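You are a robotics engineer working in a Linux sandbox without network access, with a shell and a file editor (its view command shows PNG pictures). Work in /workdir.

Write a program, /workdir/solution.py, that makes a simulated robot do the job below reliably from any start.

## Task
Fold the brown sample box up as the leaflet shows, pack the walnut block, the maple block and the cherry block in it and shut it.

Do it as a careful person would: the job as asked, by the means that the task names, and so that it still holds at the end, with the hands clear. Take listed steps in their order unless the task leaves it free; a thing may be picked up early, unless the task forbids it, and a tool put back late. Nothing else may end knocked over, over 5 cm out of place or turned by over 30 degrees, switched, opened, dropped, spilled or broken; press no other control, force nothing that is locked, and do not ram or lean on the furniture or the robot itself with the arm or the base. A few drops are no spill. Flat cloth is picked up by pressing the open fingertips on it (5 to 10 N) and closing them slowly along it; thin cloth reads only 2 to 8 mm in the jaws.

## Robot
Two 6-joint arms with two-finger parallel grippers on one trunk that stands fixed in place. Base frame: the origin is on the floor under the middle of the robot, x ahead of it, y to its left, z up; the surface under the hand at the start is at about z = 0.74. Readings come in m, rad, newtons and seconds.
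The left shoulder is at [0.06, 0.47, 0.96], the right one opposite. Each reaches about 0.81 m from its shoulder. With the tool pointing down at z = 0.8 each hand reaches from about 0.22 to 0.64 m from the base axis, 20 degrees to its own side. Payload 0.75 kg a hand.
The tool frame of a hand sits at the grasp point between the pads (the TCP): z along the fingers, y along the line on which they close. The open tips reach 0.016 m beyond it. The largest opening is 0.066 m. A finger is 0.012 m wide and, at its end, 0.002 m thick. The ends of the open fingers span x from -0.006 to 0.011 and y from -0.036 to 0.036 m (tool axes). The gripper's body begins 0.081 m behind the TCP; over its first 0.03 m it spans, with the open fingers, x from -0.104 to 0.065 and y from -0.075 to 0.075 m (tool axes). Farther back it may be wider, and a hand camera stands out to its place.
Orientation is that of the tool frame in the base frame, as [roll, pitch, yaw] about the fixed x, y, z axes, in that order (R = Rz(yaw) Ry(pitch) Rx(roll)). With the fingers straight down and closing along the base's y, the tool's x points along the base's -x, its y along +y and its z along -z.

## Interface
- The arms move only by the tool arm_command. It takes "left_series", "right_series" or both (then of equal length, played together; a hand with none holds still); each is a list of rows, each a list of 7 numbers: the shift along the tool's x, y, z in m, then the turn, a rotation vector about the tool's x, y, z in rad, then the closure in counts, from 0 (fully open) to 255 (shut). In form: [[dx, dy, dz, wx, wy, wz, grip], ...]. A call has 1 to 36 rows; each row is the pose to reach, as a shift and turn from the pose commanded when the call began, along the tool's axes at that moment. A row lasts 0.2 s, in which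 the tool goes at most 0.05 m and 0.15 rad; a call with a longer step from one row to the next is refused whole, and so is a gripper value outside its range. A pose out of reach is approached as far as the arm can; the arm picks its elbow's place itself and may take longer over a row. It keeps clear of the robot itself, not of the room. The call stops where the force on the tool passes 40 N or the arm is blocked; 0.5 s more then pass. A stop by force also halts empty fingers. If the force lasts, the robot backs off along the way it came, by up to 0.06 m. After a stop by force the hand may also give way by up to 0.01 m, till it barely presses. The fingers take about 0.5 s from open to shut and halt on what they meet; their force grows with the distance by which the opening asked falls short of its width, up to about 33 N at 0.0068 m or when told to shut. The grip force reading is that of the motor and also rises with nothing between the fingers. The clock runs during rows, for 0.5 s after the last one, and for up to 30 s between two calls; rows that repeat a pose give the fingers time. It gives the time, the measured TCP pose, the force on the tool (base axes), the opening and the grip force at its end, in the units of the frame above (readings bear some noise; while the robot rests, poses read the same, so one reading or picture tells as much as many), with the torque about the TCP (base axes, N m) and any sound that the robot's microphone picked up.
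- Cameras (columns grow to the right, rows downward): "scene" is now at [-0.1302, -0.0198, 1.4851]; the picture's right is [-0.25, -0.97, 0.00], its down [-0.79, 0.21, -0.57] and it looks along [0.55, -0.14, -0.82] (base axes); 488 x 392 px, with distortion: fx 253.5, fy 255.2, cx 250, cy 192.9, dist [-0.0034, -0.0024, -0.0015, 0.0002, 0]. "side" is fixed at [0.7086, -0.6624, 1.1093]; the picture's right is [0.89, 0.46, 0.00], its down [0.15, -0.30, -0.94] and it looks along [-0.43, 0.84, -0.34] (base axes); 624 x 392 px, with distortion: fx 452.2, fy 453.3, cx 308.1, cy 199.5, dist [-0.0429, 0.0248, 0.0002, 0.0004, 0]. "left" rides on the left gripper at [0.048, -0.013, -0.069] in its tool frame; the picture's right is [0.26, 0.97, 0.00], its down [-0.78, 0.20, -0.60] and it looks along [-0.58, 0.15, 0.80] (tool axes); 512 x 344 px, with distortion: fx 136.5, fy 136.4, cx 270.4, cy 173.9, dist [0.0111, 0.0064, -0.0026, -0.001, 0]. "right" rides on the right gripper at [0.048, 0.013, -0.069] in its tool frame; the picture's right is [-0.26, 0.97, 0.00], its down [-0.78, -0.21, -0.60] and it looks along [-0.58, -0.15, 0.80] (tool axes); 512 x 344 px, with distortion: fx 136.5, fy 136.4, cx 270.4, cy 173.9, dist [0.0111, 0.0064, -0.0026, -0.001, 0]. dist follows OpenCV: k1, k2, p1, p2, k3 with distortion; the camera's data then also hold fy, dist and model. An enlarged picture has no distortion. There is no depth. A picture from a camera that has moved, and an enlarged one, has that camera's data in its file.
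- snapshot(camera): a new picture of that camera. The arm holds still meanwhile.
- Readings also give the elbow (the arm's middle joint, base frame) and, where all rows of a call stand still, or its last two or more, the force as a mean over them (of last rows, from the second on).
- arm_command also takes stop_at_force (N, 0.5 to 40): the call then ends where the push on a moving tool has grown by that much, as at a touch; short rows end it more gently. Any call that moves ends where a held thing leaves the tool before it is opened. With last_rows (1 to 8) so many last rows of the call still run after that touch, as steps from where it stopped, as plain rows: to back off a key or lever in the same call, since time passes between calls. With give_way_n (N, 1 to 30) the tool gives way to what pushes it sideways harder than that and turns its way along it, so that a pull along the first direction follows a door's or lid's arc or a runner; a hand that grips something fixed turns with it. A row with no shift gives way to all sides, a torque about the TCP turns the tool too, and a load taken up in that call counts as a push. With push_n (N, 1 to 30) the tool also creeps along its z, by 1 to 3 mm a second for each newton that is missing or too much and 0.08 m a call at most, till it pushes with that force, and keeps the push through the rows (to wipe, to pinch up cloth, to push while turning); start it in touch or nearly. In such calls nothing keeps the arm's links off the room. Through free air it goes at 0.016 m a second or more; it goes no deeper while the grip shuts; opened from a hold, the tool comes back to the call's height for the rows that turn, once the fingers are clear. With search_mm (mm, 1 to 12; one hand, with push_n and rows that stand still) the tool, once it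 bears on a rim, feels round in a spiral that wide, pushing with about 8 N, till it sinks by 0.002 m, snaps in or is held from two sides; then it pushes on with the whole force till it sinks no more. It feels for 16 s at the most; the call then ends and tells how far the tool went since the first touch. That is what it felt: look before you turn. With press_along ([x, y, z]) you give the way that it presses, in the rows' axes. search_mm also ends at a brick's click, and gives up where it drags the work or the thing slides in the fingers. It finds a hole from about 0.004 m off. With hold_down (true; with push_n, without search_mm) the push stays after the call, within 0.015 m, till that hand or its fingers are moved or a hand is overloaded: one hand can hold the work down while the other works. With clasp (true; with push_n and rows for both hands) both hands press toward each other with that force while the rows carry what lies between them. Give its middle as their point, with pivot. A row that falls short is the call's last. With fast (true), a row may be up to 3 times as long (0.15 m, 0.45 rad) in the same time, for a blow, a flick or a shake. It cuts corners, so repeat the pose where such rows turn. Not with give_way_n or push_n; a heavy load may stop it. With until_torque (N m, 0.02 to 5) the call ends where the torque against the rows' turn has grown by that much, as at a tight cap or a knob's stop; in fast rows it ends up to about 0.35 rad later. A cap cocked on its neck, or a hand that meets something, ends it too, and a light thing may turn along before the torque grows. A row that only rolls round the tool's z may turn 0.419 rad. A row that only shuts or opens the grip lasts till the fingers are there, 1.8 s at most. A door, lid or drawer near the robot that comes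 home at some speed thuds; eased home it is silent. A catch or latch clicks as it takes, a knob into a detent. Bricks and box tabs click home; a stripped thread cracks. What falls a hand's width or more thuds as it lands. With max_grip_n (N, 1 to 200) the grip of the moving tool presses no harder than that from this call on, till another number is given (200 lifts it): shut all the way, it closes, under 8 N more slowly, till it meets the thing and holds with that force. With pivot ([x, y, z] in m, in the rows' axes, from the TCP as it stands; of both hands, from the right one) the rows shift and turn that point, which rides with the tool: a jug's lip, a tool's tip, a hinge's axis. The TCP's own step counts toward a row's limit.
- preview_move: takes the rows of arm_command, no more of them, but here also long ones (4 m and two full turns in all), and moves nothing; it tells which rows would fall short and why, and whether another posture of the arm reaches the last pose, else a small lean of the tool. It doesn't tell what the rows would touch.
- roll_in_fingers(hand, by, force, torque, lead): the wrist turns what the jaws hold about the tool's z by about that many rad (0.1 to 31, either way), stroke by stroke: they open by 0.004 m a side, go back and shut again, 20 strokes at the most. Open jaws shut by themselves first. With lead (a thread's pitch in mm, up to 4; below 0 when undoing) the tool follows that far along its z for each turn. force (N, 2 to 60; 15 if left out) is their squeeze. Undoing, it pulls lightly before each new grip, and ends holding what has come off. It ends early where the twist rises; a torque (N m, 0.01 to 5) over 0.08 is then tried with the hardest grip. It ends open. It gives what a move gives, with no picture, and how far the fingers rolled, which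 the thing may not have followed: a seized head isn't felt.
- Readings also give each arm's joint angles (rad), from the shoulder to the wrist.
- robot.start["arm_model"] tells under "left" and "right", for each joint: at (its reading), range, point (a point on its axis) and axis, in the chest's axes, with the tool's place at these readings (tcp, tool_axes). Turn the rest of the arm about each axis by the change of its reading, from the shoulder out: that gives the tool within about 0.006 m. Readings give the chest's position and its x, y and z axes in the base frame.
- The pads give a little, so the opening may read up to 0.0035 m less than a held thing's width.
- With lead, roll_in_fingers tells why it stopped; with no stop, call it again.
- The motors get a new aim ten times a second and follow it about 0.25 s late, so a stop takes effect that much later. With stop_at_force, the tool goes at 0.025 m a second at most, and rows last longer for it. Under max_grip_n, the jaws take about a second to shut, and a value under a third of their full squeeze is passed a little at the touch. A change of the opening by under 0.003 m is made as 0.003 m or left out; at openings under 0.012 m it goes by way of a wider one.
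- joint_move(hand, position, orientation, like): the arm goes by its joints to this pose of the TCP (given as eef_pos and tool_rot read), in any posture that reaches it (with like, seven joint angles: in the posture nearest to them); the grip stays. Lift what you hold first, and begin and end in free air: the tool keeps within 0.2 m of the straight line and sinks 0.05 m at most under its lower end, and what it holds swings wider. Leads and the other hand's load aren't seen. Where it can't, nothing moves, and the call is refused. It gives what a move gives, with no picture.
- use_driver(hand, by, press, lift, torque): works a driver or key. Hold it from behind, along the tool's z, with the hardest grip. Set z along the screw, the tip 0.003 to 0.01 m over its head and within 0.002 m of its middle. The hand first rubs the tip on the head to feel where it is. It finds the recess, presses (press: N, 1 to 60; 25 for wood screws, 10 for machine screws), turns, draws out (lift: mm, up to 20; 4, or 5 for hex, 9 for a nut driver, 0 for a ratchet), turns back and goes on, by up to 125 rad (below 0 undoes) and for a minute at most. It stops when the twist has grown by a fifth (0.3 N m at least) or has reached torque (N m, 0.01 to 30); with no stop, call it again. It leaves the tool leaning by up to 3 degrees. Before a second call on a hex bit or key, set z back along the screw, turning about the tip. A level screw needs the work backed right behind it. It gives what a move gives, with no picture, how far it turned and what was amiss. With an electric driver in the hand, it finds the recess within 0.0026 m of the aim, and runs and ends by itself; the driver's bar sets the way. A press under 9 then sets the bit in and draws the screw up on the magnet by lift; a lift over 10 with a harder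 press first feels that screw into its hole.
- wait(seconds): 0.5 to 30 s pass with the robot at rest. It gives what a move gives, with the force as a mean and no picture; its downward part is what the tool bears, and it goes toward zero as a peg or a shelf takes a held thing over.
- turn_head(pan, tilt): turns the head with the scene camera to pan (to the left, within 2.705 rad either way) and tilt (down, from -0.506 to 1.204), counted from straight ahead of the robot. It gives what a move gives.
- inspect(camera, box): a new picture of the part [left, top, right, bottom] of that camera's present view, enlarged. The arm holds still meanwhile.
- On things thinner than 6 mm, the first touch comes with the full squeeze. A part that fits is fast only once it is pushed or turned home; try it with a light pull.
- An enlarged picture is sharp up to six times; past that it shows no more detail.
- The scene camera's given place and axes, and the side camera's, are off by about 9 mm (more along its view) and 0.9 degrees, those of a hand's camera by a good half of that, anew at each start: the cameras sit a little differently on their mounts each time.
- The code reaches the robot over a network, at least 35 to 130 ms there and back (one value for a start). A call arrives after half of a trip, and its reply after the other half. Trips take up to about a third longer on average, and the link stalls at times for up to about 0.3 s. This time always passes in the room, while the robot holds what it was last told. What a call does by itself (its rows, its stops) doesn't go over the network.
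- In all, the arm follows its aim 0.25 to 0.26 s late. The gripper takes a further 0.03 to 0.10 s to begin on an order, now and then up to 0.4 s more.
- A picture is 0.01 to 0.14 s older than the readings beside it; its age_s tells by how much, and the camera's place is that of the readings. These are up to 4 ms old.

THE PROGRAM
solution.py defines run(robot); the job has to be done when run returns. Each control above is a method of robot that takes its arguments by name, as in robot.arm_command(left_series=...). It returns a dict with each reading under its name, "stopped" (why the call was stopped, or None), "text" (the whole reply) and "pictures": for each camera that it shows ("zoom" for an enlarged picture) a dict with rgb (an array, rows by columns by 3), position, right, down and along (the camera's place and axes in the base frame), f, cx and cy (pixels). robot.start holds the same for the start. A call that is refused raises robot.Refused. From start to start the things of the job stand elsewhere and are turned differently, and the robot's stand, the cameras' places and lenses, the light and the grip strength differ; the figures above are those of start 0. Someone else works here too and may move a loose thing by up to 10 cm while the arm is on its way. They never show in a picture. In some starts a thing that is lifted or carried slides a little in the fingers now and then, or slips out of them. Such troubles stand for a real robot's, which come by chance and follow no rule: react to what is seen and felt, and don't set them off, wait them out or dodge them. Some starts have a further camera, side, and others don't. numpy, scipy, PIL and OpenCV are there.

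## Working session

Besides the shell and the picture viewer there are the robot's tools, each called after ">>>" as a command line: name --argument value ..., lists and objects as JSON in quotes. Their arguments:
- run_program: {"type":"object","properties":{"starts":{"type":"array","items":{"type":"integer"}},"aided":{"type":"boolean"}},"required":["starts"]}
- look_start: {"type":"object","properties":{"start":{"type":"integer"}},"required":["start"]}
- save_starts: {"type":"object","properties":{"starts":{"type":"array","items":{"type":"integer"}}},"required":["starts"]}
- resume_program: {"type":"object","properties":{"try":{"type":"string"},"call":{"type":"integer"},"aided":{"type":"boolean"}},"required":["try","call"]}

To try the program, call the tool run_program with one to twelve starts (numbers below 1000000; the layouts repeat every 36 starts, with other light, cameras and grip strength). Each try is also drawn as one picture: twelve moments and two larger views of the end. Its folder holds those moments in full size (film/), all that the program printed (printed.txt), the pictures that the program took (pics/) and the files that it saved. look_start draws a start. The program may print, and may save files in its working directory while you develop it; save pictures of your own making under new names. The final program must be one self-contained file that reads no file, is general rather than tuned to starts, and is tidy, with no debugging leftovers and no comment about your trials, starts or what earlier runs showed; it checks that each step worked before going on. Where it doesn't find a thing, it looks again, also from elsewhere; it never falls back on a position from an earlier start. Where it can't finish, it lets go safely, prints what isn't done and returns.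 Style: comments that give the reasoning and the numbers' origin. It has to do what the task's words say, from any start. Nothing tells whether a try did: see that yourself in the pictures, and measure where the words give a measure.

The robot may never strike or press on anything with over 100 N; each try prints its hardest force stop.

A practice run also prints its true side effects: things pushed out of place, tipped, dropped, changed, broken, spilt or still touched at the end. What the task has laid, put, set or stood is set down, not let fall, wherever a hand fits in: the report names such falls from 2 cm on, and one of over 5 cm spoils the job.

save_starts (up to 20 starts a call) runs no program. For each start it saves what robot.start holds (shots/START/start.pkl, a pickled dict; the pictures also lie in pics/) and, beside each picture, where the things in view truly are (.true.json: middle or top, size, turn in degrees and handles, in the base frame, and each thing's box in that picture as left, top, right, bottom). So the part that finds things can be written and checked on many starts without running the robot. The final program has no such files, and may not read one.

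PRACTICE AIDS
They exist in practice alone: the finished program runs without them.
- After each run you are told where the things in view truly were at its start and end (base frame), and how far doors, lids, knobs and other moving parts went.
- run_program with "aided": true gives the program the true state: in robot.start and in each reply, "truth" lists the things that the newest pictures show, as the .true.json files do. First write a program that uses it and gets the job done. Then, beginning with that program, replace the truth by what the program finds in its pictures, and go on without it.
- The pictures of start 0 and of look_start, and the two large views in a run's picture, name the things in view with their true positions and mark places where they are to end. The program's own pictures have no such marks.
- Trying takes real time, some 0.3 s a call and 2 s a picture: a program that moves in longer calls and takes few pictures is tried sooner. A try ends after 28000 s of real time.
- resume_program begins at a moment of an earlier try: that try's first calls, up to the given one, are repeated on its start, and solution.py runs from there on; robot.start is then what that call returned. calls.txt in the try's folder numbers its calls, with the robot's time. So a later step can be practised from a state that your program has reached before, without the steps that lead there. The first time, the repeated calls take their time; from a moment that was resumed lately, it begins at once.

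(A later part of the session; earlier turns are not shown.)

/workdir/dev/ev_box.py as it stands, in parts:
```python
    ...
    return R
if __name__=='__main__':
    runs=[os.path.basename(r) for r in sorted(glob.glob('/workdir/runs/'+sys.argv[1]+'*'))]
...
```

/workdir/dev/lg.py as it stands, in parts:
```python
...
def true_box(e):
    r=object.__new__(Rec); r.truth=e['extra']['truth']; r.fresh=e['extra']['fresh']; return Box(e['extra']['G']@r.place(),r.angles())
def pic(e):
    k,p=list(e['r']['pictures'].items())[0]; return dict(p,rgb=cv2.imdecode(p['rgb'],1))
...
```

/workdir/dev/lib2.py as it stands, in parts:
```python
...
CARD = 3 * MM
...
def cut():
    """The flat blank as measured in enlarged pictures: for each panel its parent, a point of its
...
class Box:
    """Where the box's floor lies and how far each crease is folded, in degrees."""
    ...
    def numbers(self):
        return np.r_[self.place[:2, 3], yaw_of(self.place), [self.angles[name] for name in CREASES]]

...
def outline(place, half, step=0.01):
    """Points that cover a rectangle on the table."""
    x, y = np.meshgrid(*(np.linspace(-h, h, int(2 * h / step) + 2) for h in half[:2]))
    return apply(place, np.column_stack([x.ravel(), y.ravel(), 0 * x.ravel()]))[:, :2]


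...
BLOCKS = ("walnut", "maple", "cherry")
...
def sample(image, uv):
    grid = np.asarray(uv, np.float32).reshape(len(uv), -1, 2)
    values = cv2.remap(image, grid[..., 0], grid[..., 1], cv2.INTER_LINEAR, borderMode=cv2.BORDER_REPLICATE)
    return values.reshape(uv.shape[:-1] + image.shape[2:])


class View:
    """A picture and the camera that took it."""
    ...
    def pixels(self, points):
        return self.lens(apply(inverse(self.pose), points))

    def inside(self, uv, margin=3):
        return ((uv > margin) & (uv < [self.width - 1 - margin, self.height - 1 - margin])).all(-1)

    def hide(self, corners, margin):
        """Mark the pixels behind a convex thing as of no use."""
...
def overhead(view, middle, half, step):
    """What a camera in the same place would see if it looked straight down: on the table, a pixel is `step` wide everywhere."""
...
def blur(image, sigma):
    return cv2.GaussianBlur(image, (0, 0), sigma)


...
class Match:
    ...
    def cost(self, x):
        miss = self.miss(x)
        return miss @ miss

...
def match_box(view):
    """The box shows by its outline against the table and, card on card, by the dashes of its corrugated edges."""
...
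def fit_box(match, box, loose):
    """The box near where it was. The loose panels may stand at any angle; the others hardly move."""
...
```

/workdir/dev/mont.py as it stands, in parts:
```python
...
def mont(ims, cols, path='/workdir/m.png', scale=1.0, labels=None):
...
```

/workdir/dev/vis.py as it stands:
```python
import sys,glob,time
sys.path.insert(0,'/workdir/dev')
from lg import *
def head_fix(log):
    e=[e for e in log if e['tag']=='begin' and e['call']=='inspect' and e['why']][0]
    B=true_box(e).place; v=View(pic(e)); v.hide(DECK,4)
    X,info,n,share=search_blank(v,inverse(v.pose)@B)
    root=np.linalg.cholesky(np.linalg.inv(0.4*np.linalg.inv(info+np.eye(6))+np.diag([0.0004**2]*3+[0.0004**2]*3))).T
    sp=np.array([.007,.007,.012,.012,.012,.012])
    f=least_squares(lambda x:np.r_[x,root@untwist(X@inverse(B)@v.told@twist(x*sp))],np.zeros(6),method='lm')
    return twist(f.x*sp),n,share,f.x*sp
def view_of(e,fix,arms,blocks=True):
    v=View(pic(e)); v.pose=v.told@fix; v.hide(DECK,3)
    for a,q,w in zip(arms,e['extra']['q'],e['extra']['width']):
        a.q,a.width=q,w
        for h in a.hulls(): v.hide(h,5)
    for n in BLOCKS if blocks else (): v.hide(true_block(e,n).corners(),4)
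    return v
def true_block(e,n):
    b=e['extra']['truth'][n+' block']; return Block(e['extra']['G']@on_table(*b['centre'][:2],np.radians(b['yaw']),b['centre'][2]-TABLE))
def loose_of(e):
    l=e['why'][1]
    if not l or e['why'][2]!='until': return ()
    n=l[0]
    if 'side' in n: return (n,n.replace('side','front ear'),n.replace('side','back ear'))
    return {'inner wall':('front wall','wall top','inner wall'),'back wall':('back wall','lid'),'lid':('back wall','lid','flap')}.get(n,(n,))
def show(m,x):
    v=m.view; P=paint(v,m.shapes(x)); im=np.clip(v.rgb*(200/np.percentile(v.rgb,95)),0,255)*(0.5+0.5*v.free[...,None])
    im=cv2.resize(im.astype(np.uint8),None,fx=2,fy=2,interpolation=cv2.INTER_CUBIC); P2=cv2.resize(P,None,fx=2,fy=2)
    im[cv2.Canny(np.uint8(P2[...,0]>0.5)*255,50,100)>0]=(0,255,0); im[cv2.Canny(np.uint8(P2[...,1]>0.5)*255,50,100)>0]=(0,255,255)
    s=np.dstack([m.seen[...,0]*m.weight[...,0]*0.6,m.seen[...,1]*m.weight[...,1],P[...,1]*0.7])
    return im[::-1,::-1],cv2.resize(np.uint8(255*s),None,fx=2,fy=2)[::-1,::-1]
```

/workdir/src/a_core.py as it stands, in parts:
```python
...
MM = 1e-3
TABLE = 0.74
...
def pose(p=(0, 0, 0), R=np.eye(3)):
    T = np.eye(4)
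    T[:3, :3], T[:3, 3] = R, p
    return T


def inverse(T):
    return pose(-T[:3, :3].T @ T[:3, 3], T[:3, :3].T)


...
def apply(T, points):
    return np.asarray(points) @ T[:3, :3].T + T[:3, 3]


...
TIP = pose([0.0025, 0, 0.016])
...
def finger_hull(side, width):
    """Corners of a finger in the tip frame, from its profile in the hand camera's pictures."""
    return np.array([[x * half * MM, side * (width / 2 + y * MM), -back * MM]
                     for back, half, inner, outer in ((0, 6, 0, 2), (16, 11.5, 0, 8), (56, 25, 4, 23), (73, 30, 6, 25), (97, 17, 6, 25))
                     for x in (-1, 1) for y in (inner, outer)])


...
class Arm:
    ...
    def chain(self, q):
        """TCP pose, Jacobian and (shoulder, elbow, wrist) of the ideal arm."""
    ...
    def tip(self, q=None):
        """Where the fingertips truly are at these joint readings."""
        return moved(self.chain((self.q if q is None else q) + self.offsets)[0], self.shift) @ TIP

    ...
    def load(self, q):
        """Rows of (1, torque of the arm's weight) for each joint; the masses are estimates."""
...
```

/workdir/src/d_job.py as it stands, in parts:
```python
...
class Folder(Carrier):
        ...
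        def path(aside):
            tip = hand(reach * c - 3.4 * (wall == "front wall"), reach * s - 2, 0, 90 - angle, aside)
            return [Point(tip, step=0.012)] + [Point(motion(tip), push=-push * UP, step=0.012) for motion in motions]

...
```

View /workdir/m.png

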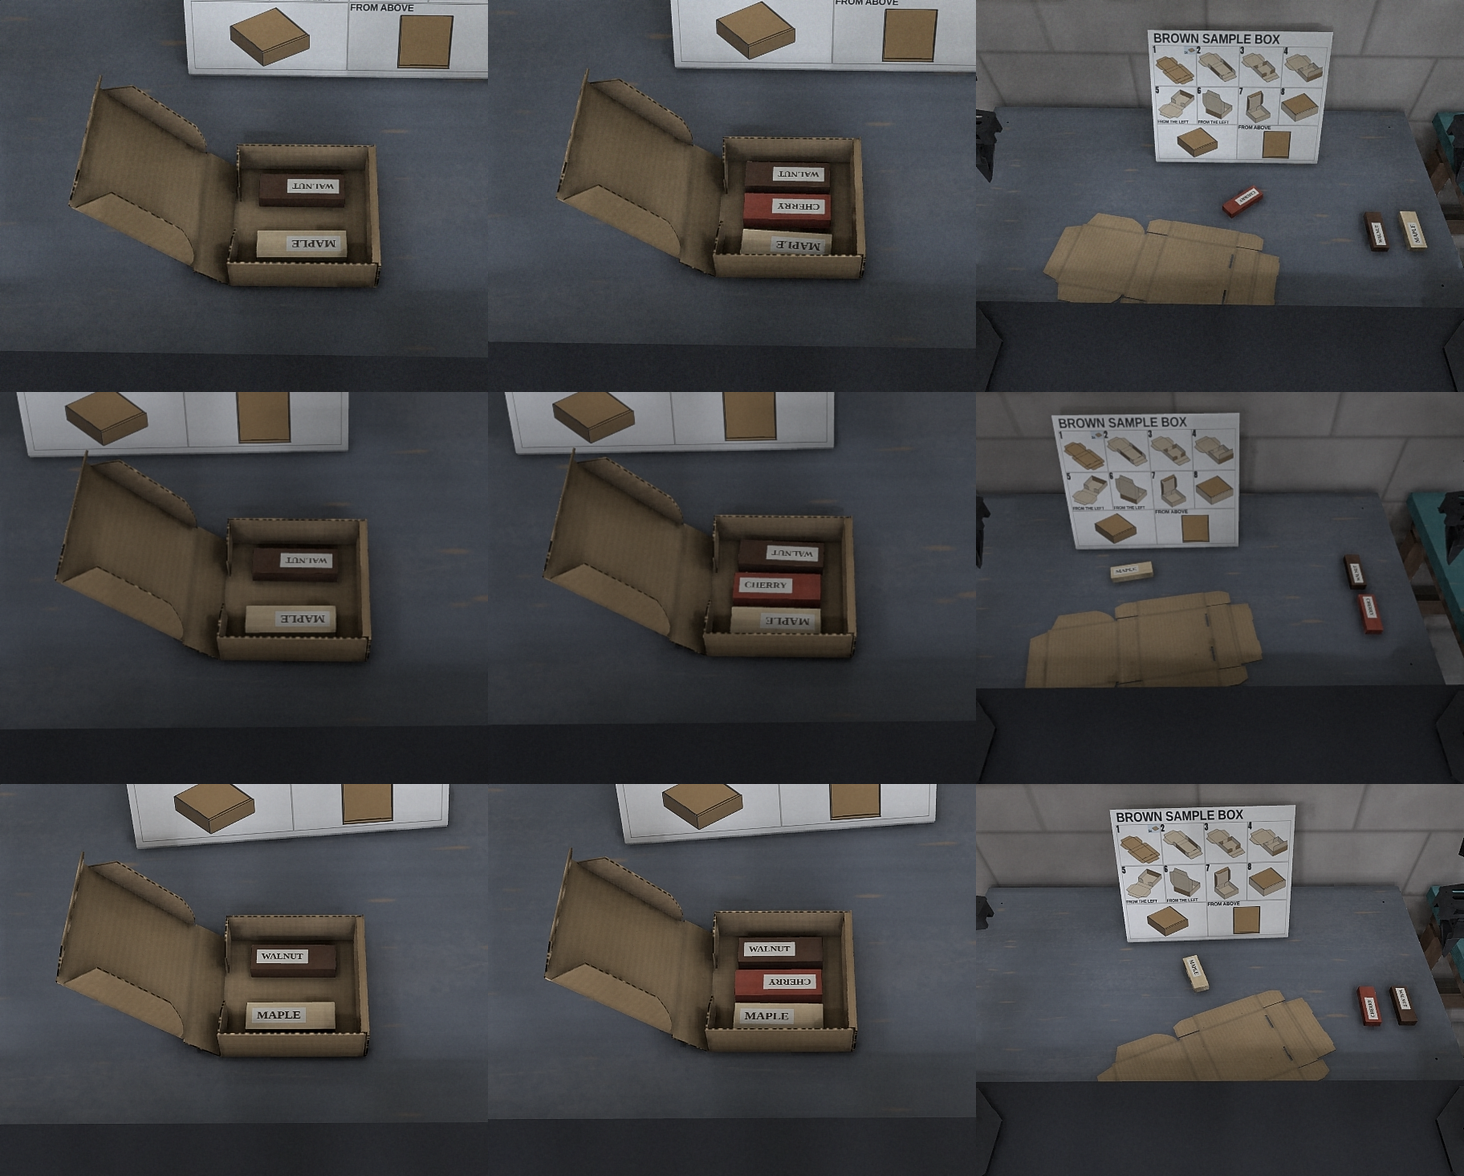

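```bash
cd /workdir && for r in runs/043* runs/044*; do echo $r; grep -n "setback\|held [wmc]" $r/out.txt | sed 's/ \+/ /g; s/held //' | cut -d: -f2- | cut -c1-70 | tr '\n' '|' | cut -c1-900; echo; done; python3 - <<'E'
import sys; sys.path.insert(0,'dev')
from vis import *
ims=[]
for run in ['044_start2','044_start7','044_start8']:
    log,marks,arms=load(run)
    es=[e for e in log if e['why'] and e['why'][0]=='held' and e['call']=='snapshot']
    ims+= [pic(es[k])['rgb'] for k in (1,-5,-1)]
mont(ims,3,scale=0.8)
E
```

```text
runs/043_start0
 c r w35.0 [3. 2. 4.] 0| c r w35.0 [ 3. -1. 4.] 1| m r w35.0 [1. 1. 5.] 0| m r w35.0 [ 2. -2. 6.] 1| w l w35.0 [-0. 0. 2.] 0| w l w35.0 [ 0. -1. 2.] 1| w r w35.0 [-1. 1. 5.] 0| w r w35.0 [ 2. -1. 6.] 0| w r w35.0 [-0. -1. 2.] 0| w r w35.0 [-0. -1. 1.] 0| w r w35.0 [-1. -1. 1.] 0| m r w35.0 [-0. -1. 4.] 0| m r w35.0 [-1. -1. 3.] 0| m r w35.0 [-1. -1. 3.] 0| c r w35.0 [ 1. -1. 4.] 0| c r w35.0 [-0. -0. 4.] 0| c r w35.0 [-0. 0. 3.] 0|

runs/043_start1
 c r w0.0 [ 53. -59. 7.] 0|setback: the cherry block is not in the fingers| c r w35.0 [ 2. -1. 4.] 0| c r w35.0 [ 1. -1. -0.] 2| m r w35.0 [1. 1. 5.] 0| m r w35.0 [ 2. -1. 6.] 0| w l w35.0 [2. 1. 1.] 0| w l w35.0 [0. 2. 1.] 0| w r w35.0 [-1. 0. 5.] 0| w r w35.0 [-3. 0. 7.] 1|setback: stopped in row 12 (right hand): the thing left the tool; the |

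runs/043_start4
 c r w35.0 [ 0. -3. 5.] 0| c r w35.0 [-2. -2. 5.] 0| w l w35.0 [ 6. -2. 5.] 0| w l w35.0 [-1. -5. 3.] 1| w r w35.0 [0. 0. 4.] 0| w r w35.0 [-3. -3. 3.] 0| m l w35.0 [ 1. -3. 5.] 0| m l w35.0 [-0. -4. 4.] 0| m r w35.0 [-0. -1. 7.] 0| m r w35.0 [-3. -4. 7.] 1| w r w35.0 [ 1. -3. 4.] 0| w r w35.0 [-1. -6. 4.] 1| w r w35.0 [ 1. -6. 5.] 1| m r w35.0 [ 2. -4. 5.] 0| m r w35.0 [-2. 3. 7.] 1| m r w35.0 [1. 3. 7.] 0| c r w35.0 [ 1. -2. 5.] 0| c r w35.0 [-1. 2. 5.] 0| c r w35.0 [1. 2. 5.] 0|

runs/043_start6
 c r w35.0 [2. 0. 7.] 0| c r w35.0 [-1. 0. 7.] 0| w l w35.0 [-1. 2. -0.] 0| w l w35.2 [1. 1. 3.] 17| w r w35.0 [-0. 0. 4.] 0| w r w35.0 [ 2. -0. 4.] 1| m r w35.0 [ 1. -1. 5.] 0| m r w35.0 [1. 1. 6.] 0|setback: stopped in row 12 (right hand): the thing left the tool; the |

runs/043_start7
 c r w35.0 [-0. -1. -1.] 0| c r w0.0 [-23. 66. -35.] 0|setback: stopped in row 6 (right hand): the thing left the tool; the c| c r w35.0 [ 1. 0. -3.] 0| c r w35.0 [ 0. -1. -6.] 2| w l w35.0 [4. 1. 1.] 0| w l w35.0 [4. 0. 2.] 0| w r w35.0 [ 4. -1. 4.] 0| w r w35.0 [ 4. -0. 4.] 0| m l w35.0 [-1. 0. 2.] 0| m l w0.0 [ 5. 21. -27.] 0|setback: stopped in row 6 (left hand): the thing left the tool; the co| m l w35.0 [-0. 0. 1.] 0| m l w0.0 [ 18. 36. -31.] 0|setback: stopped in row 9 (left hand): the thing left the tool; the co| m l w35.0 [-0. 0. 3.] 0| m l w35.0 [0. 1. 3.] 0| m r w35.0 [ 1. -0. 0.] 0| m r w35.0 [-0. -1. -1.] 1|setback: stopped in row 12 (right hand): the thing left the tool; the |

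runs/043_start9
 c r w34.9 [-0. -1. -1.] 1| c r w34.9 [-0. -2. -1.] 0| w l w35.1 [-0. -0. 1.] 0| w l w34.9 [ 1. -0. 3.] 1| w r w34.9 [ 2. -1. 3.] 0| w r w34.9 [ 2. -1. 3.] 0| m l w35.1 [ 0. -1. 4.] 0| m l w35.1 [ 1. -0. 7.] 1| m r w35.1 [ 1. -2. 1.] 0| m r w35.1 [ 1. -1. 1.] 1| m r w34.9 [ 1. -1. 3.] 0| m r w34.9 [ 1. -2. 3.] 0| m r w34.9 [ 3. -1. 6.] 0| m r w34.9 [ 3. -1. 6.] 0| w r w35.1 [ 1. -1. 2.] 0| w r w34.9 [-0. -0. 2.] 0| w r w34.9 [-0. -1. 2.] 0| m r w34.9 [ 2. -1. 5.] 0| m r w34.9 [-1. 2. 5.] 0| m r w34.9 [-0. 2. 5.] 0| c r w34.9 [ 2. -1. 3.] 0| c r w34.9 [-0. -0. 4.] 0| c r w34.9 [-1. 0. 4.] 0|

runs/044_start10
 c r w35.1 [1. 2. 3.] 0| c r w35.1 [ 2. -0. 3.] 0| w l w35.1 [ 1. 3. -0.] 0| w l w35.1 [-0. -0. 0.] 1| w r w35.1 [ 1. -1. 3.] 0| w r w35.1 [ 1. -0. 2.] 0| m r w35.1 [0. 1. 2.] 0| m r w35.1 [1. 0. 2.] 0| w r w35.1 [-2. 1. 1.] 0| w r w35.1 [ 0. -3. 2.] 0| w r w35.1 [ 0. -4. 3.] 0| m r w35.1 [0. 2. 4.] 0| m r w35.1 [ 1. -2. 4.] 0| m r w35.1 [ 0. -1. 5.] 0| c r w35.1 [1. 1. 5.] 0| c r w35.1 [1. 0. 7.] 0| c r w35.1 [-0. -0. 7.] 0|

runs/044_start11
 c r w34.9 [2. 1. 5.] 0| c r w34.9 [ 2. -1. 5.] 0| w l w34.9 [ 1. -1. 6.] 0| w l w34.9 [2. 0. 6.] 1| w r w34.9 [ 1. -2. 6.] 0| w r w34.9 [ 1. -1. 7.] 0| m l w34.9 [-1. 1. 0.] 0| m l w34.9 [-0. 1. 0.] 1| m r w34.9 [ 0. -3. 2.] 0| m r w34.9 [ 2. -1. 2.] 0| w r w34.9 [ 0. -0. 2.] 0| w r w34.9 [ 1. -1. 1.] 0| w r w34.9 [ 0. -1. 0.] 0| m r w34.9 [ 1. -0. 4.] 0| m r w34.9 [-0. 0. 3.] 0| m r w34.9 [-1. 0. 3.] 0| c r w34.9 [ 2. -0. 4.] 0| c r w34.9 [0. 1. 3.] 0| c r w34.9 [-0. 1. 3.] 0|

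runs/044_start2
 w l w35.0 [ 1. -1. 5.] 0| w l w35.0 [-0. -0. 4.] 0| w r w35.0 [ 0. -1. 4.] 0| w r w35.0 [-1. -3. 4.] 0| m l w35.0 [ 2. -1. 7.] 0| m l w35.0 [-1. -2. 6.] 1| m r w35.0 [-1. 1. 3.] 0| m r w35.0 [ 0. -2. 4.] 0| c l w35.0 [-3. 2. -0.] 0| c l w35.0 [-0. 2. -0.] 1| c r w35.0 [-0. 2. 4.] 0| c r w0.0 [-27. 37. -28.] 0|setback: stopped in row 6 (right hand): the thing left the tool; the c| c r w35.0 [-0. 3. 6.] 0| c r w35.0 [ 3. -3. 6.] 1| w r w35.0 [ 1. -2. 3.] 0| w r w35.0 [-0. 2. 3.] 0| w r w35.0 [0. 1. 3.] 1| m r w35.0 [ 1. -2. 5.] 0| m r w35.0 [-1. 1. 5.] 0| m r w35.0 [-0. 1. 5.] 0| c r w35.0 [ 2. -3. 6.] 0| c r w35.0 [-1. 2. 2.] 3| c r w35.0 [0. 3. 2.] 3|

runs/044_start3
 c r w35.0 [1. 2. 5.] 0| c r w35.0 [1. 0. 5.] 0| w l w35.0 [2. 2. 1.] 0| w l w35.0 [ 1. -1. 3.] 1| w r w35.0 [-1. -0. 6.] 0| w r w35.0 [2. 0. 6.] 1| m l w35.0 [-1. 2. 2.] 0| m l w35.0 [0. 2. 2.] 0| m r w35.0 [-0. 1. 7.] 0| m r w35.0 [2. 2. 8.] 1| w r w35.0 [-3. 0. 1.] 0| w r w35.0 [ 0. -4. 1.] 0| w r w35.0 [-1. -4. 2.] 0| m r w35.0 [1. 2. 4.] 0| m r w35.0 [ 0. -1. 4.] 0| m r w35.0 [-1. -1. 4.] 0| c r w35.0 [-0. 1. 4.] 0| c r w35.0 [-0. -2. 4.] 0| c r w35.0 [-1. -2. 4.] 0|

runs/044_start6
 c r w35.0 [ 4. -1. 7.] 0| c r w35.0 [-2. -0. 7.] 1| w l w35.0 [-0. 3. -1.] 0| w l w35.6 [1. 1. 3.] 19| w r w35.0 [0. 1. 6.] 0| w r w35.0 [ 4. -0. 6.] 1| m r w35.2 [ 1. -1. 5.] 0| m r w35.2 [-0. 1. 6.] 0| w r w35.0 [-1. 0. 2.] 0| w r w35.0 [-0. -2. 2.] 1| w r w35.0 [-0. -2. 0.] 1| m r w35.0 [-1. 1. 3.] 0| m r w35.0 [ 1. -3. 2.] 0| m r w35.0 [-0. -2. 2.] 0| c r w35.0 [-0. 0. 3.] 0| c r w35.0 [ 0. -2. 2.] 1| c r w35.0 [-1. -2. 2.] 1|

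runs/044_start7
 c r w35.0 [-2. -2. -4.] 0| c r w35.0 [-2. -1. -3.] 1| w l w35.0 [0. 0. 2.] 0| w l w35.0 [ 0. -0. 1.] 0| w r w35.0 [ 3. -2. 6.] 0| w r w35.0 [ 3. -2. 6.] 1| m l w35.0 [-0. -2. 3.] 0| m l w35.0 [2. 0. 3.] 0| m r w35.0 [ 3. -1. 5.] 0| m r w35.0 [ 3. -1. 4.] 1| w r w35.0 [-1. -1. 2.] 0| w r w35.0 [ 0. -1. 2.] 0| w r w35.0 [-0. -2. 3.] 1| m r w0.0 [93. 33. 2.] 0|setback: the maple block is not in the fingers| m r w35.0 [ 1. -1. 5.] 0| m r w35.0 [-0. 1. 7.] 1| m r w35.0 [-0. 1. 6.] 0| c r w35.0 [ 1. -1. 5.] 0| c r w35.0 [ 1. -0. 4.] 0| c r w35.0 [-0. -1. 4.] 0|

runs/044_start8
 c r w34.8 [2. 4. 5.] 0| c r w34.8 [4. 1. 5.] 1| w l w34.8 [-2. 1. 2.] 0| w l w34.8 [2. 1. 4.] 1| w r w34.8 [2. 1. 5.] 0| w r w34.8 [6. 2. 6.] 0| m l w34.8 [-1. 3. 3.] 0| m l w34.8 [-1. 3. 3.] 4|setback: stopped in row 8 (left hand): the force on the tool passed it| m r w35.2 [-2. 1. 1.] 0| m r w0.0 [-45. 47. -27.] 0|setback: stopped in row 6 (right hand): the thing left the tool; the c| m r w35.2 [-2. 0. 0.] 0| m r w35.2 [2. 5. 3.] 31| w r w34.8 [-1. 2. 2.] 0| w r w34.8 [ 1. -3. 2.] 0| w r w34.8 [ 0. -4. 1.] 0| m r w34.8 [3. 5. 8.] 0| m r w34.8 [ 2. -2. 5.] 0| m r w34.8 [-0. -0. 5.] 0| c r w34.8 [2. 2. 3.] 0| c r w34.8 [ 2. -1. 3.] 1| c r w34.8 [-0. -0. 2.] 1|
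```

View /workdir/m.png

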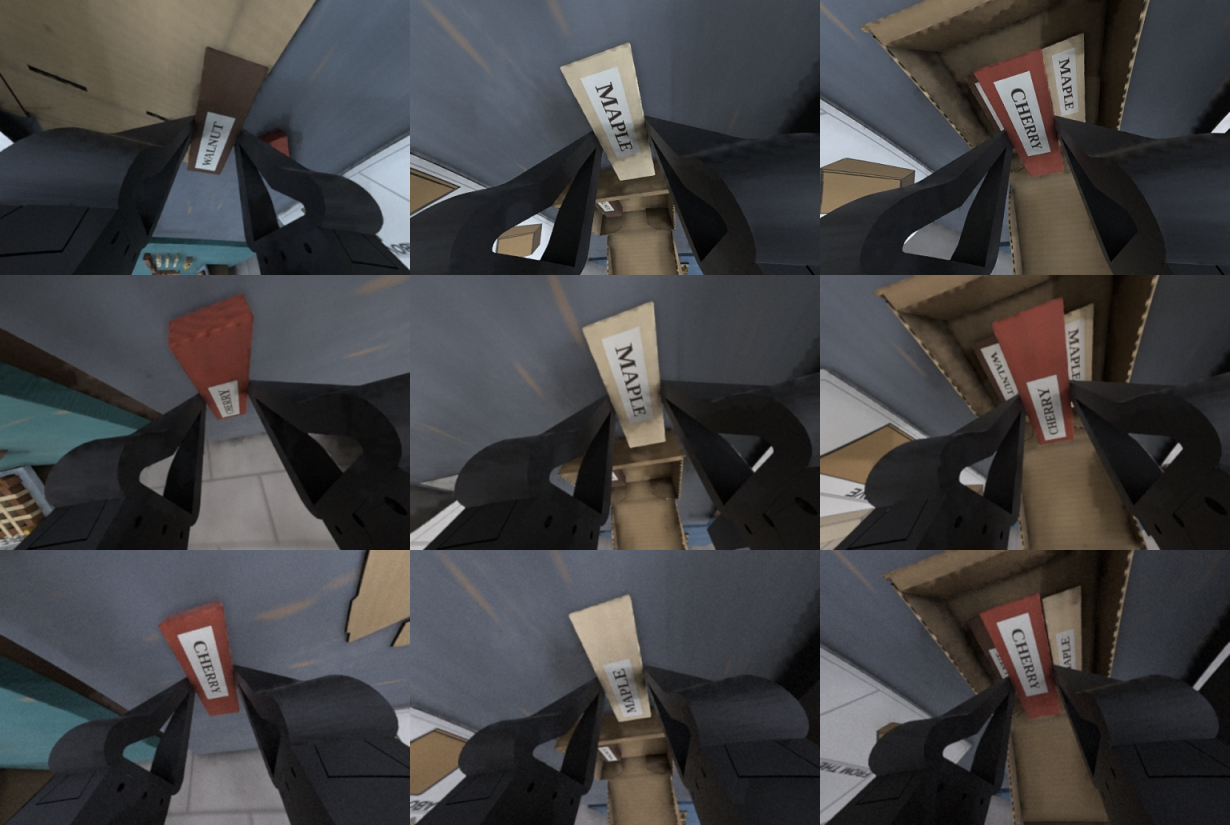

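```bash
cd /workdir && cat > dev/col.py <<'E'
import sys; sys.path.insert(0,'/workdir/dev')
from vis import *
def tones(rgb):
    l=np.log(blur(rgb,0.8)+3); return np.dstack([l[...,0]-l[...,1],l[...,1]-l[...,2],l.mean(-1)])
def hand_view(e,arms):
    k=list(e['r']['pictures'])[0]; i=int(k=='right'); arm=arms[i]; v=View(pic(e)); arm.q=e['extra']['q'][i]; arm.width=e['extra']['width'][i]
    v.pose=arm.tip()@inverse(arm.chain(arm.q)[0]@TIP)@v.told@arm.mount
    for s in (1,-1): v.hide(apply(arm.tip(),finger_hull(s,arm.width)),5)
    return v,arm
def at(v,T,P):
    uv=v.pixels(P); ok=v.inside(uv)&(sample(v.free,uv[:,None])[:,0]>.99)&(apply(inverse(v.pose),P)[:,2]>0.02)
    return sample(T,uv[:,None])[:,0][ok]
def refs(log,arms,fix):
    e=[e for e in log if e['tag']=='begin' and e['call']=='inspect' and e['why']][0]; B=true_box(e).place
    P=np.c_[outline(B@pose([0,.07,0]),(0.07,0.22)),np.full(len(outline(B,(0.07,0.22))),TABLE+CARD)]
    v=view_of(e,fix,arms); R={'scene':[at(v,tones(v.rgb),P)],'left':[],'right':[]}
    for e in log:
        if e['tag']=='begin' and e['call']=='snapshot' and e['args']['camera']!='scene':
            v,arm=hand_view(e,arms); R[arm.name].append(at(v,tones(v.rgb),P))
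    return {k:np.median(np.vstack(x),0) for k,x in R.items()},{k:np.vstack(x).std(0) for k,x in R.items()}
if __name__=='__main__':
  import collections
  for run in sorted(glob.glob('/workdir/runs/04[34]*')):
    run=os.path.basename(run); log,marks,arms=load(run); fix=head_fix(log)[0]; ref,sd=refs(log,arms,fix); S=collections.defaultdict(list)
    for e in log:
        if not e['why'] or not e['r'].get('pictures'): continue
        if e['why'][0]=='blocks': v=view_of(e,fix,arms,False); cam='scene'; names=BLOCKS
        elif e['why'][0] in('hover','held'): v,arm=hand_view(e,arms); cam=arm.name; names=e['why'][1:2]
        else: continue
        T=tones(v.rgb)-ref[cam]; c=cam=='scene'
        for n in names:
            b=true_block(e,n); P=apply(b.place,np.array([(x,y,9) for x in range(-44,45,3) for y in range(-13,14,3)])*MM); t=at(v,T,P)
            if len(t)<50: continue
            w=t[:,0]+t[:,1]; S[c,n].append(np.median(t[w>np.percentile(w,65)],0))
            l=t[w<np.percentile(w,35)]; S[c,'label'].append(np.median(l,0))
        P=np.array([(x,y,TABLE) for x in np.arange(.3,.55,.01) for y in np.arange(-.3,.4,.01)]); t=at(v,T,P)
        if len(t)>50: S[c,'table'].append(np.median(t[t[:,0]+t[:,1]<-0.2],0))
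    f=lambda x:'%4d%4d%4d'%tuple(np.round(100*x))
    for c in (True,False): print(run[2:].replace('start',''),'S' if c else 'H',' |'.join(f(np.median(S[c,n],0)) for n in (*BLOCKS,'label','table')),'| ref',f(ref['scene' if c else 'right']),'sd',f(sd['scene' if c else 'right']),'maple sd',f(np.std(S[c,'maple'],0)))
E
python3 dev/col.py
```

```text
3_0 S   10  -6 -61 |  -6  -6  29 |  47  -6 -46 | -12 -20  39 | -19 -32 -21 | ref   18  32 477 sd    1   2  14 maple sd    1   1  10
3_0 H   12  -6 -76 |  -5  -8  26 |  50  -7 -53 | -13 -22  26 | -18 -32 -19 | ref   16  30 492 sd    2   2  22 maple sd    0   1   7
3_1 S    9  -8 -51 |  -5  -6  33 |  47  -6 -49 | -12 -19  37 | -20 -32 -20 | ref    6  21 464 sd    1   1  13 maple sd    0   0   2
3_1 H   11  -4 -84 |  -5  -5  18 |  49  -6 -47 | -13 -21  36 | -20 -32 -22 | ref    9  23 479 sd    1   1  14 maple sd    0   1  14
3_4 S   10  -6 -58 |  -6  -7  40 |  47  -7 -34 | -12 -20  44 | -20 -32  -9 | ref   12  27 475 sd    1   2  17 maple sd    1   1  12
3_4 H   11  -6 -65 |  -6  -7  40 |  49  -7 -34 | -14 -22  38 | -19 -32  -2 | ref   13  27 457 sd    1   2  25 maple sd    0   1  15
3_6 S   10  -6 -56 |  -6  -5  31 |  46  -8 -38 | -12 -21  41 | -20 -32 -16 | ref   16  28 461 sd    1   2  12 maple sd    8   1  48
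3_6 H   10  -7 -75 |  -6  -7  19 |  48  -6 -46 | -14 -23  24 | -20 -32 -13 | ref   17  32 472 sd    1   2  14 maple sd    0   0   7
3_7 S    8 -10 -55 |  -6  -7  45 |  48  -8 -35 | -13 -21  48 | -20 -33 -13 | ref   14  23 437 sd    1   2  14 maple sd    0   0   2
3_7 H   11  -5 -79 |  -6  -6  24 |  49  -7 -51 | -14 -21  34 | -20 -32 -19 | ref   16  24 470 sd    1   2  14 maple sd    1   2  10
3_9 S   10  -8 -45 |  -6  -8  44 |  47  -8 -19 | -12 -20  53 | -20 -32  -7 | ref   15  25 473 sd    1   2  14 maple sd    1   1   8
3_9 H   11  -6 -69 |  -4  -6  25 |  49  -7 -45 | -13 -21  28 | -19 -32 -15 | ref   14  28 485 sd    1   2  15 maple sd    1   1  11
4_10 S   10  -6 -58 |  -6  -7  45 |  46  -9 -28 | -12 -22  49 | -20 -33  -9 | ref   14  30 454 sd    1   2  14 maple sd    1   1  16
4_10 H   12  -6 -65 |  -6  -8  35 |  50  -6 -46 | -14 -24  38 | -19 -33  -8 | ref   20  35 449 sd    1   3  17 maple sd    0   1   6
4_11 S   10  -6 -71 |  -6  -5  27 |  47  -7 -41 | -12 -20  36 | -19 -31 -23 | ref   17  30 469 sd    1   2  11 maple sd    1   1   8
4_11 H   11  -5 -86 |  -5  -6  15 |  48  -6 -58 | -14 -22  31 | -18 -31 -21 | ref   13  28 480 sd    1   2  13 maple sd    0   1  14
4_2 S    9  -7 -56 |  -6  -6  37 |  46  -8 -33 | -12 -20  48 | -20 -32 -11 | ref   13  22 456 sd    1   2  17 maple sd    1   1   8
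4_2 H   11  -6 -76 |  -5  -5  17 |  48  -7 -44 | -14 -21  39 | -20 -31 -11 | ref   11  19 473 sd    1   2  19 maple sd    1   1  16
4_3 S    9  -8 -58 |  -6  -9  41 |  47  -8 -33 | -12 -22  43 | -19 -33 -12 | ref   17  32 479 sd    1   2  14 maple sd    1   2  16
4_3 H   12  -6 -69 |  -5  -8  27 |  49  -8 -42 | -13 -23  31 | -18 -32 -13 | ref   16  31 489 sd    1   2  17 maple sd    1   1  19
4_6 S   10  -5 -66 |  -6  -5  31 |  47  -8 -38 | -12 -21  41 | -20 -32 -16 | ref   16  28 461 sd    1   2  12 maple sd    7   3  43
4_6 H   11  -7 -87 |  -5  -7  10 |  49  -7 -51 | -14 -23  25 | -19 -32 -18 | ref   17  32 472 sd    1   2  14 maple sd    1   1  10
4_7 S   10  -7 -55 |  -6  -7  36 |  48  -9 -31 | -13 -21  49 | -20 -33 -14 | ref   14  23 436 sd    1   2  14 maple sd    1   1  10
4_7 H   11  -5 -78 |  -6  -6  24 |  48  -7 -40 | -14 -21  33 | -20 -32 -14 | ref   16  24 470 sd    1   2  14 maple sd    0   1  14
4_8 S    9  -7 -45 |  -6  -5  47 |  46  -9 -19 | -13 -21  57 | -20 -33   3 | ref   15  24 447 sd    1   3  17 maple sd    1   1  10
4_8 H   10  -7 -57 |  -6  -7  44 |  49  -8 -38 | -14 -22  48 | -20 -33   4 | ref   15  21 456 sd    2   3  34 maple sd    0   1  11
```

```bash
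cd /workdir && grep -h "click" runs/04[34]*/out.txt | cut -c1-110 | head -24; cat > dev/sh_fit.py <<'E'
import sys; sys.path.insert(0,'/workdir/dev')
from vis import *
ims=[]
for run in sys.argv[2:]:
    log,marks,arms=load(run); fix=head_fix(log)[0]
    e=[e for e in log if e['why'] and e['why'][0]=='look' and e['call']=='inspect' and e['tag']==sys.argv[1] and e['why'][1]][-1]
    tb=true_box(e); b=Box(*e['extra']['box']); v=overhead(view_of(e,fix,arms),b.at(40,65),(0.22,0.28),0.0015); m=match_box(v); x=fit_box(m,b,loose_of(e))
    print(run,m.cost(x),m.cost(tb.numbers()),(x-tb.numbers()).round(3))
    a,c=show(m,tb.numbers()); d,_=show(m,x); cut=lambda i:i[60:480,260:720]
    ims+=[cut(a),cut(d),cut(c)]
mont(ims,3)
E
python3 dev/sh_fit.py front_roll 044_start2 044_start10
```

```text
  ! 305 front_roll ['heard: click, click']
  ! 299 front_roll ['heard: click, click']
  ! 316 front_roll ['heard: click, click']
  ! 272 front_roll ['heard: click, click']
  ! 290 front_roll ['heard: click, click']
  ! 326 front_roll ['heard: click, click']
  ! 285 front_roll ['heard: click, click']
  ! 286 front_roll ['heard: click, click']
  ! 292 front_roll ['heard: click, click']
  ! 317 front_roll ['heard: click, click']
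044_start2 1613.2593 1752.1565 [  0.      0.001   0.002   2.788 -96.122 -75.73   -0.124  -0.214  -0.117  -0.737  -0.678   1.636   4.712   0.496   0.33   -0.379   0.794]
044_start10 2240.6243 2446.766 [ -0.     -0.     -0.013   0.902 -77.345 -90.076  -0.291  -0.157  -0.146  -1.041  -0.15    6.681   2.389   0.825   0.828  -0.359   0.7  ]
```

View /workdir/m.png

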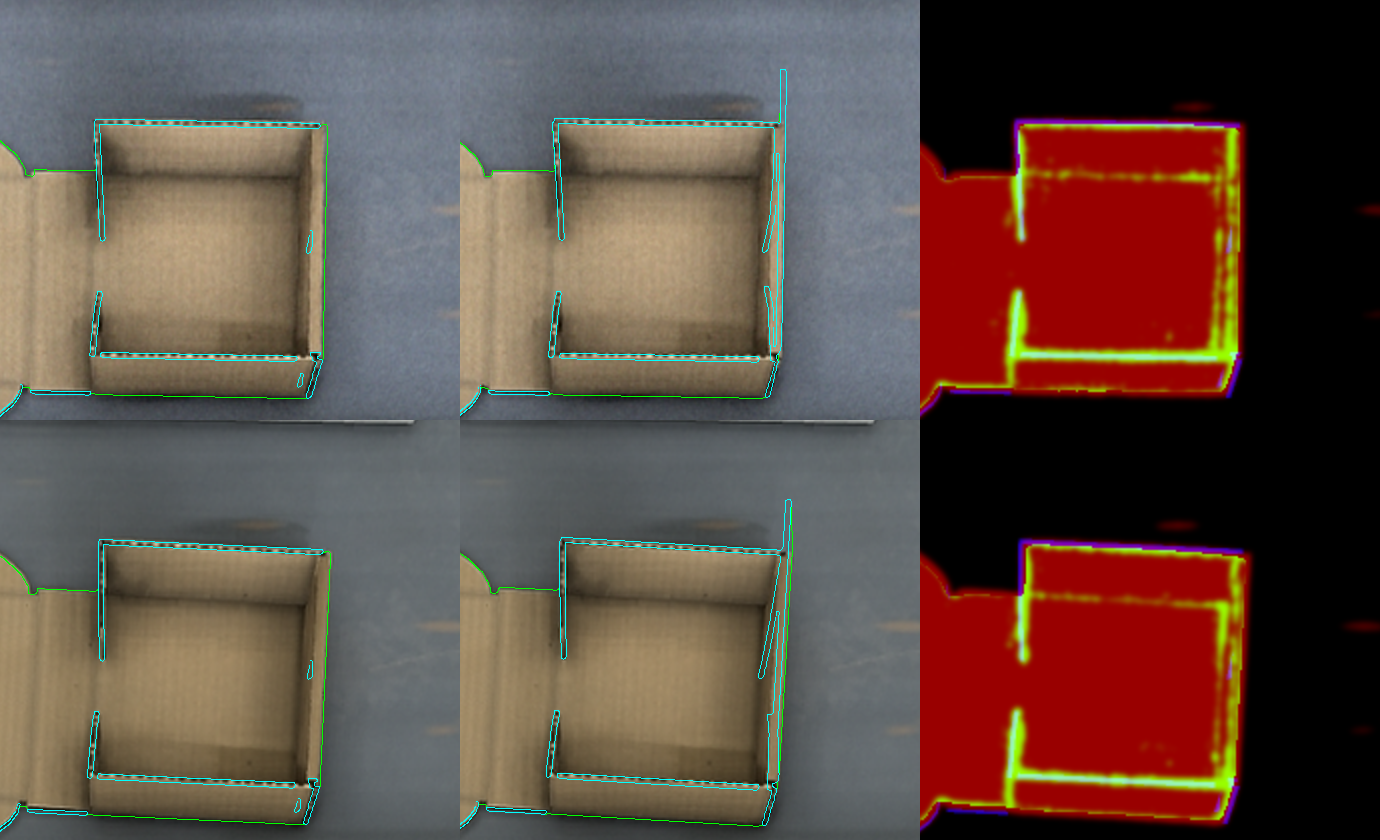

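```bash
cd /workdir && python3 dev/sh_fit.py shut 044_start2 044_start8 044_start10
```

```text
044_start2 1963.831 1778.4403 [ -0.001   0.007  -0.002   3.84    0.044  -0.06    8.624  -5.66  -28.485   0.363  -0.92    0.833  -1.246   3.501   4.417   0.2   -35.156]
044_start8 1524.5151 1743.215 [ -0.001  -0.     -0.012  -2.081   0.317   0.643   1.153   2.928 -22.39    0.38   -0.107   4.586   1.966   1.298   3.52    0.1     0.1  ]
044_start10 3148.596 2919.102 [ -0.001  -0.001  -0.011   1.668   0.639   0.623  -1.798  -5.831 -12.508   5.142  -0.115   1.3     0.528   0.8     0.      0.1     0.   ]
```

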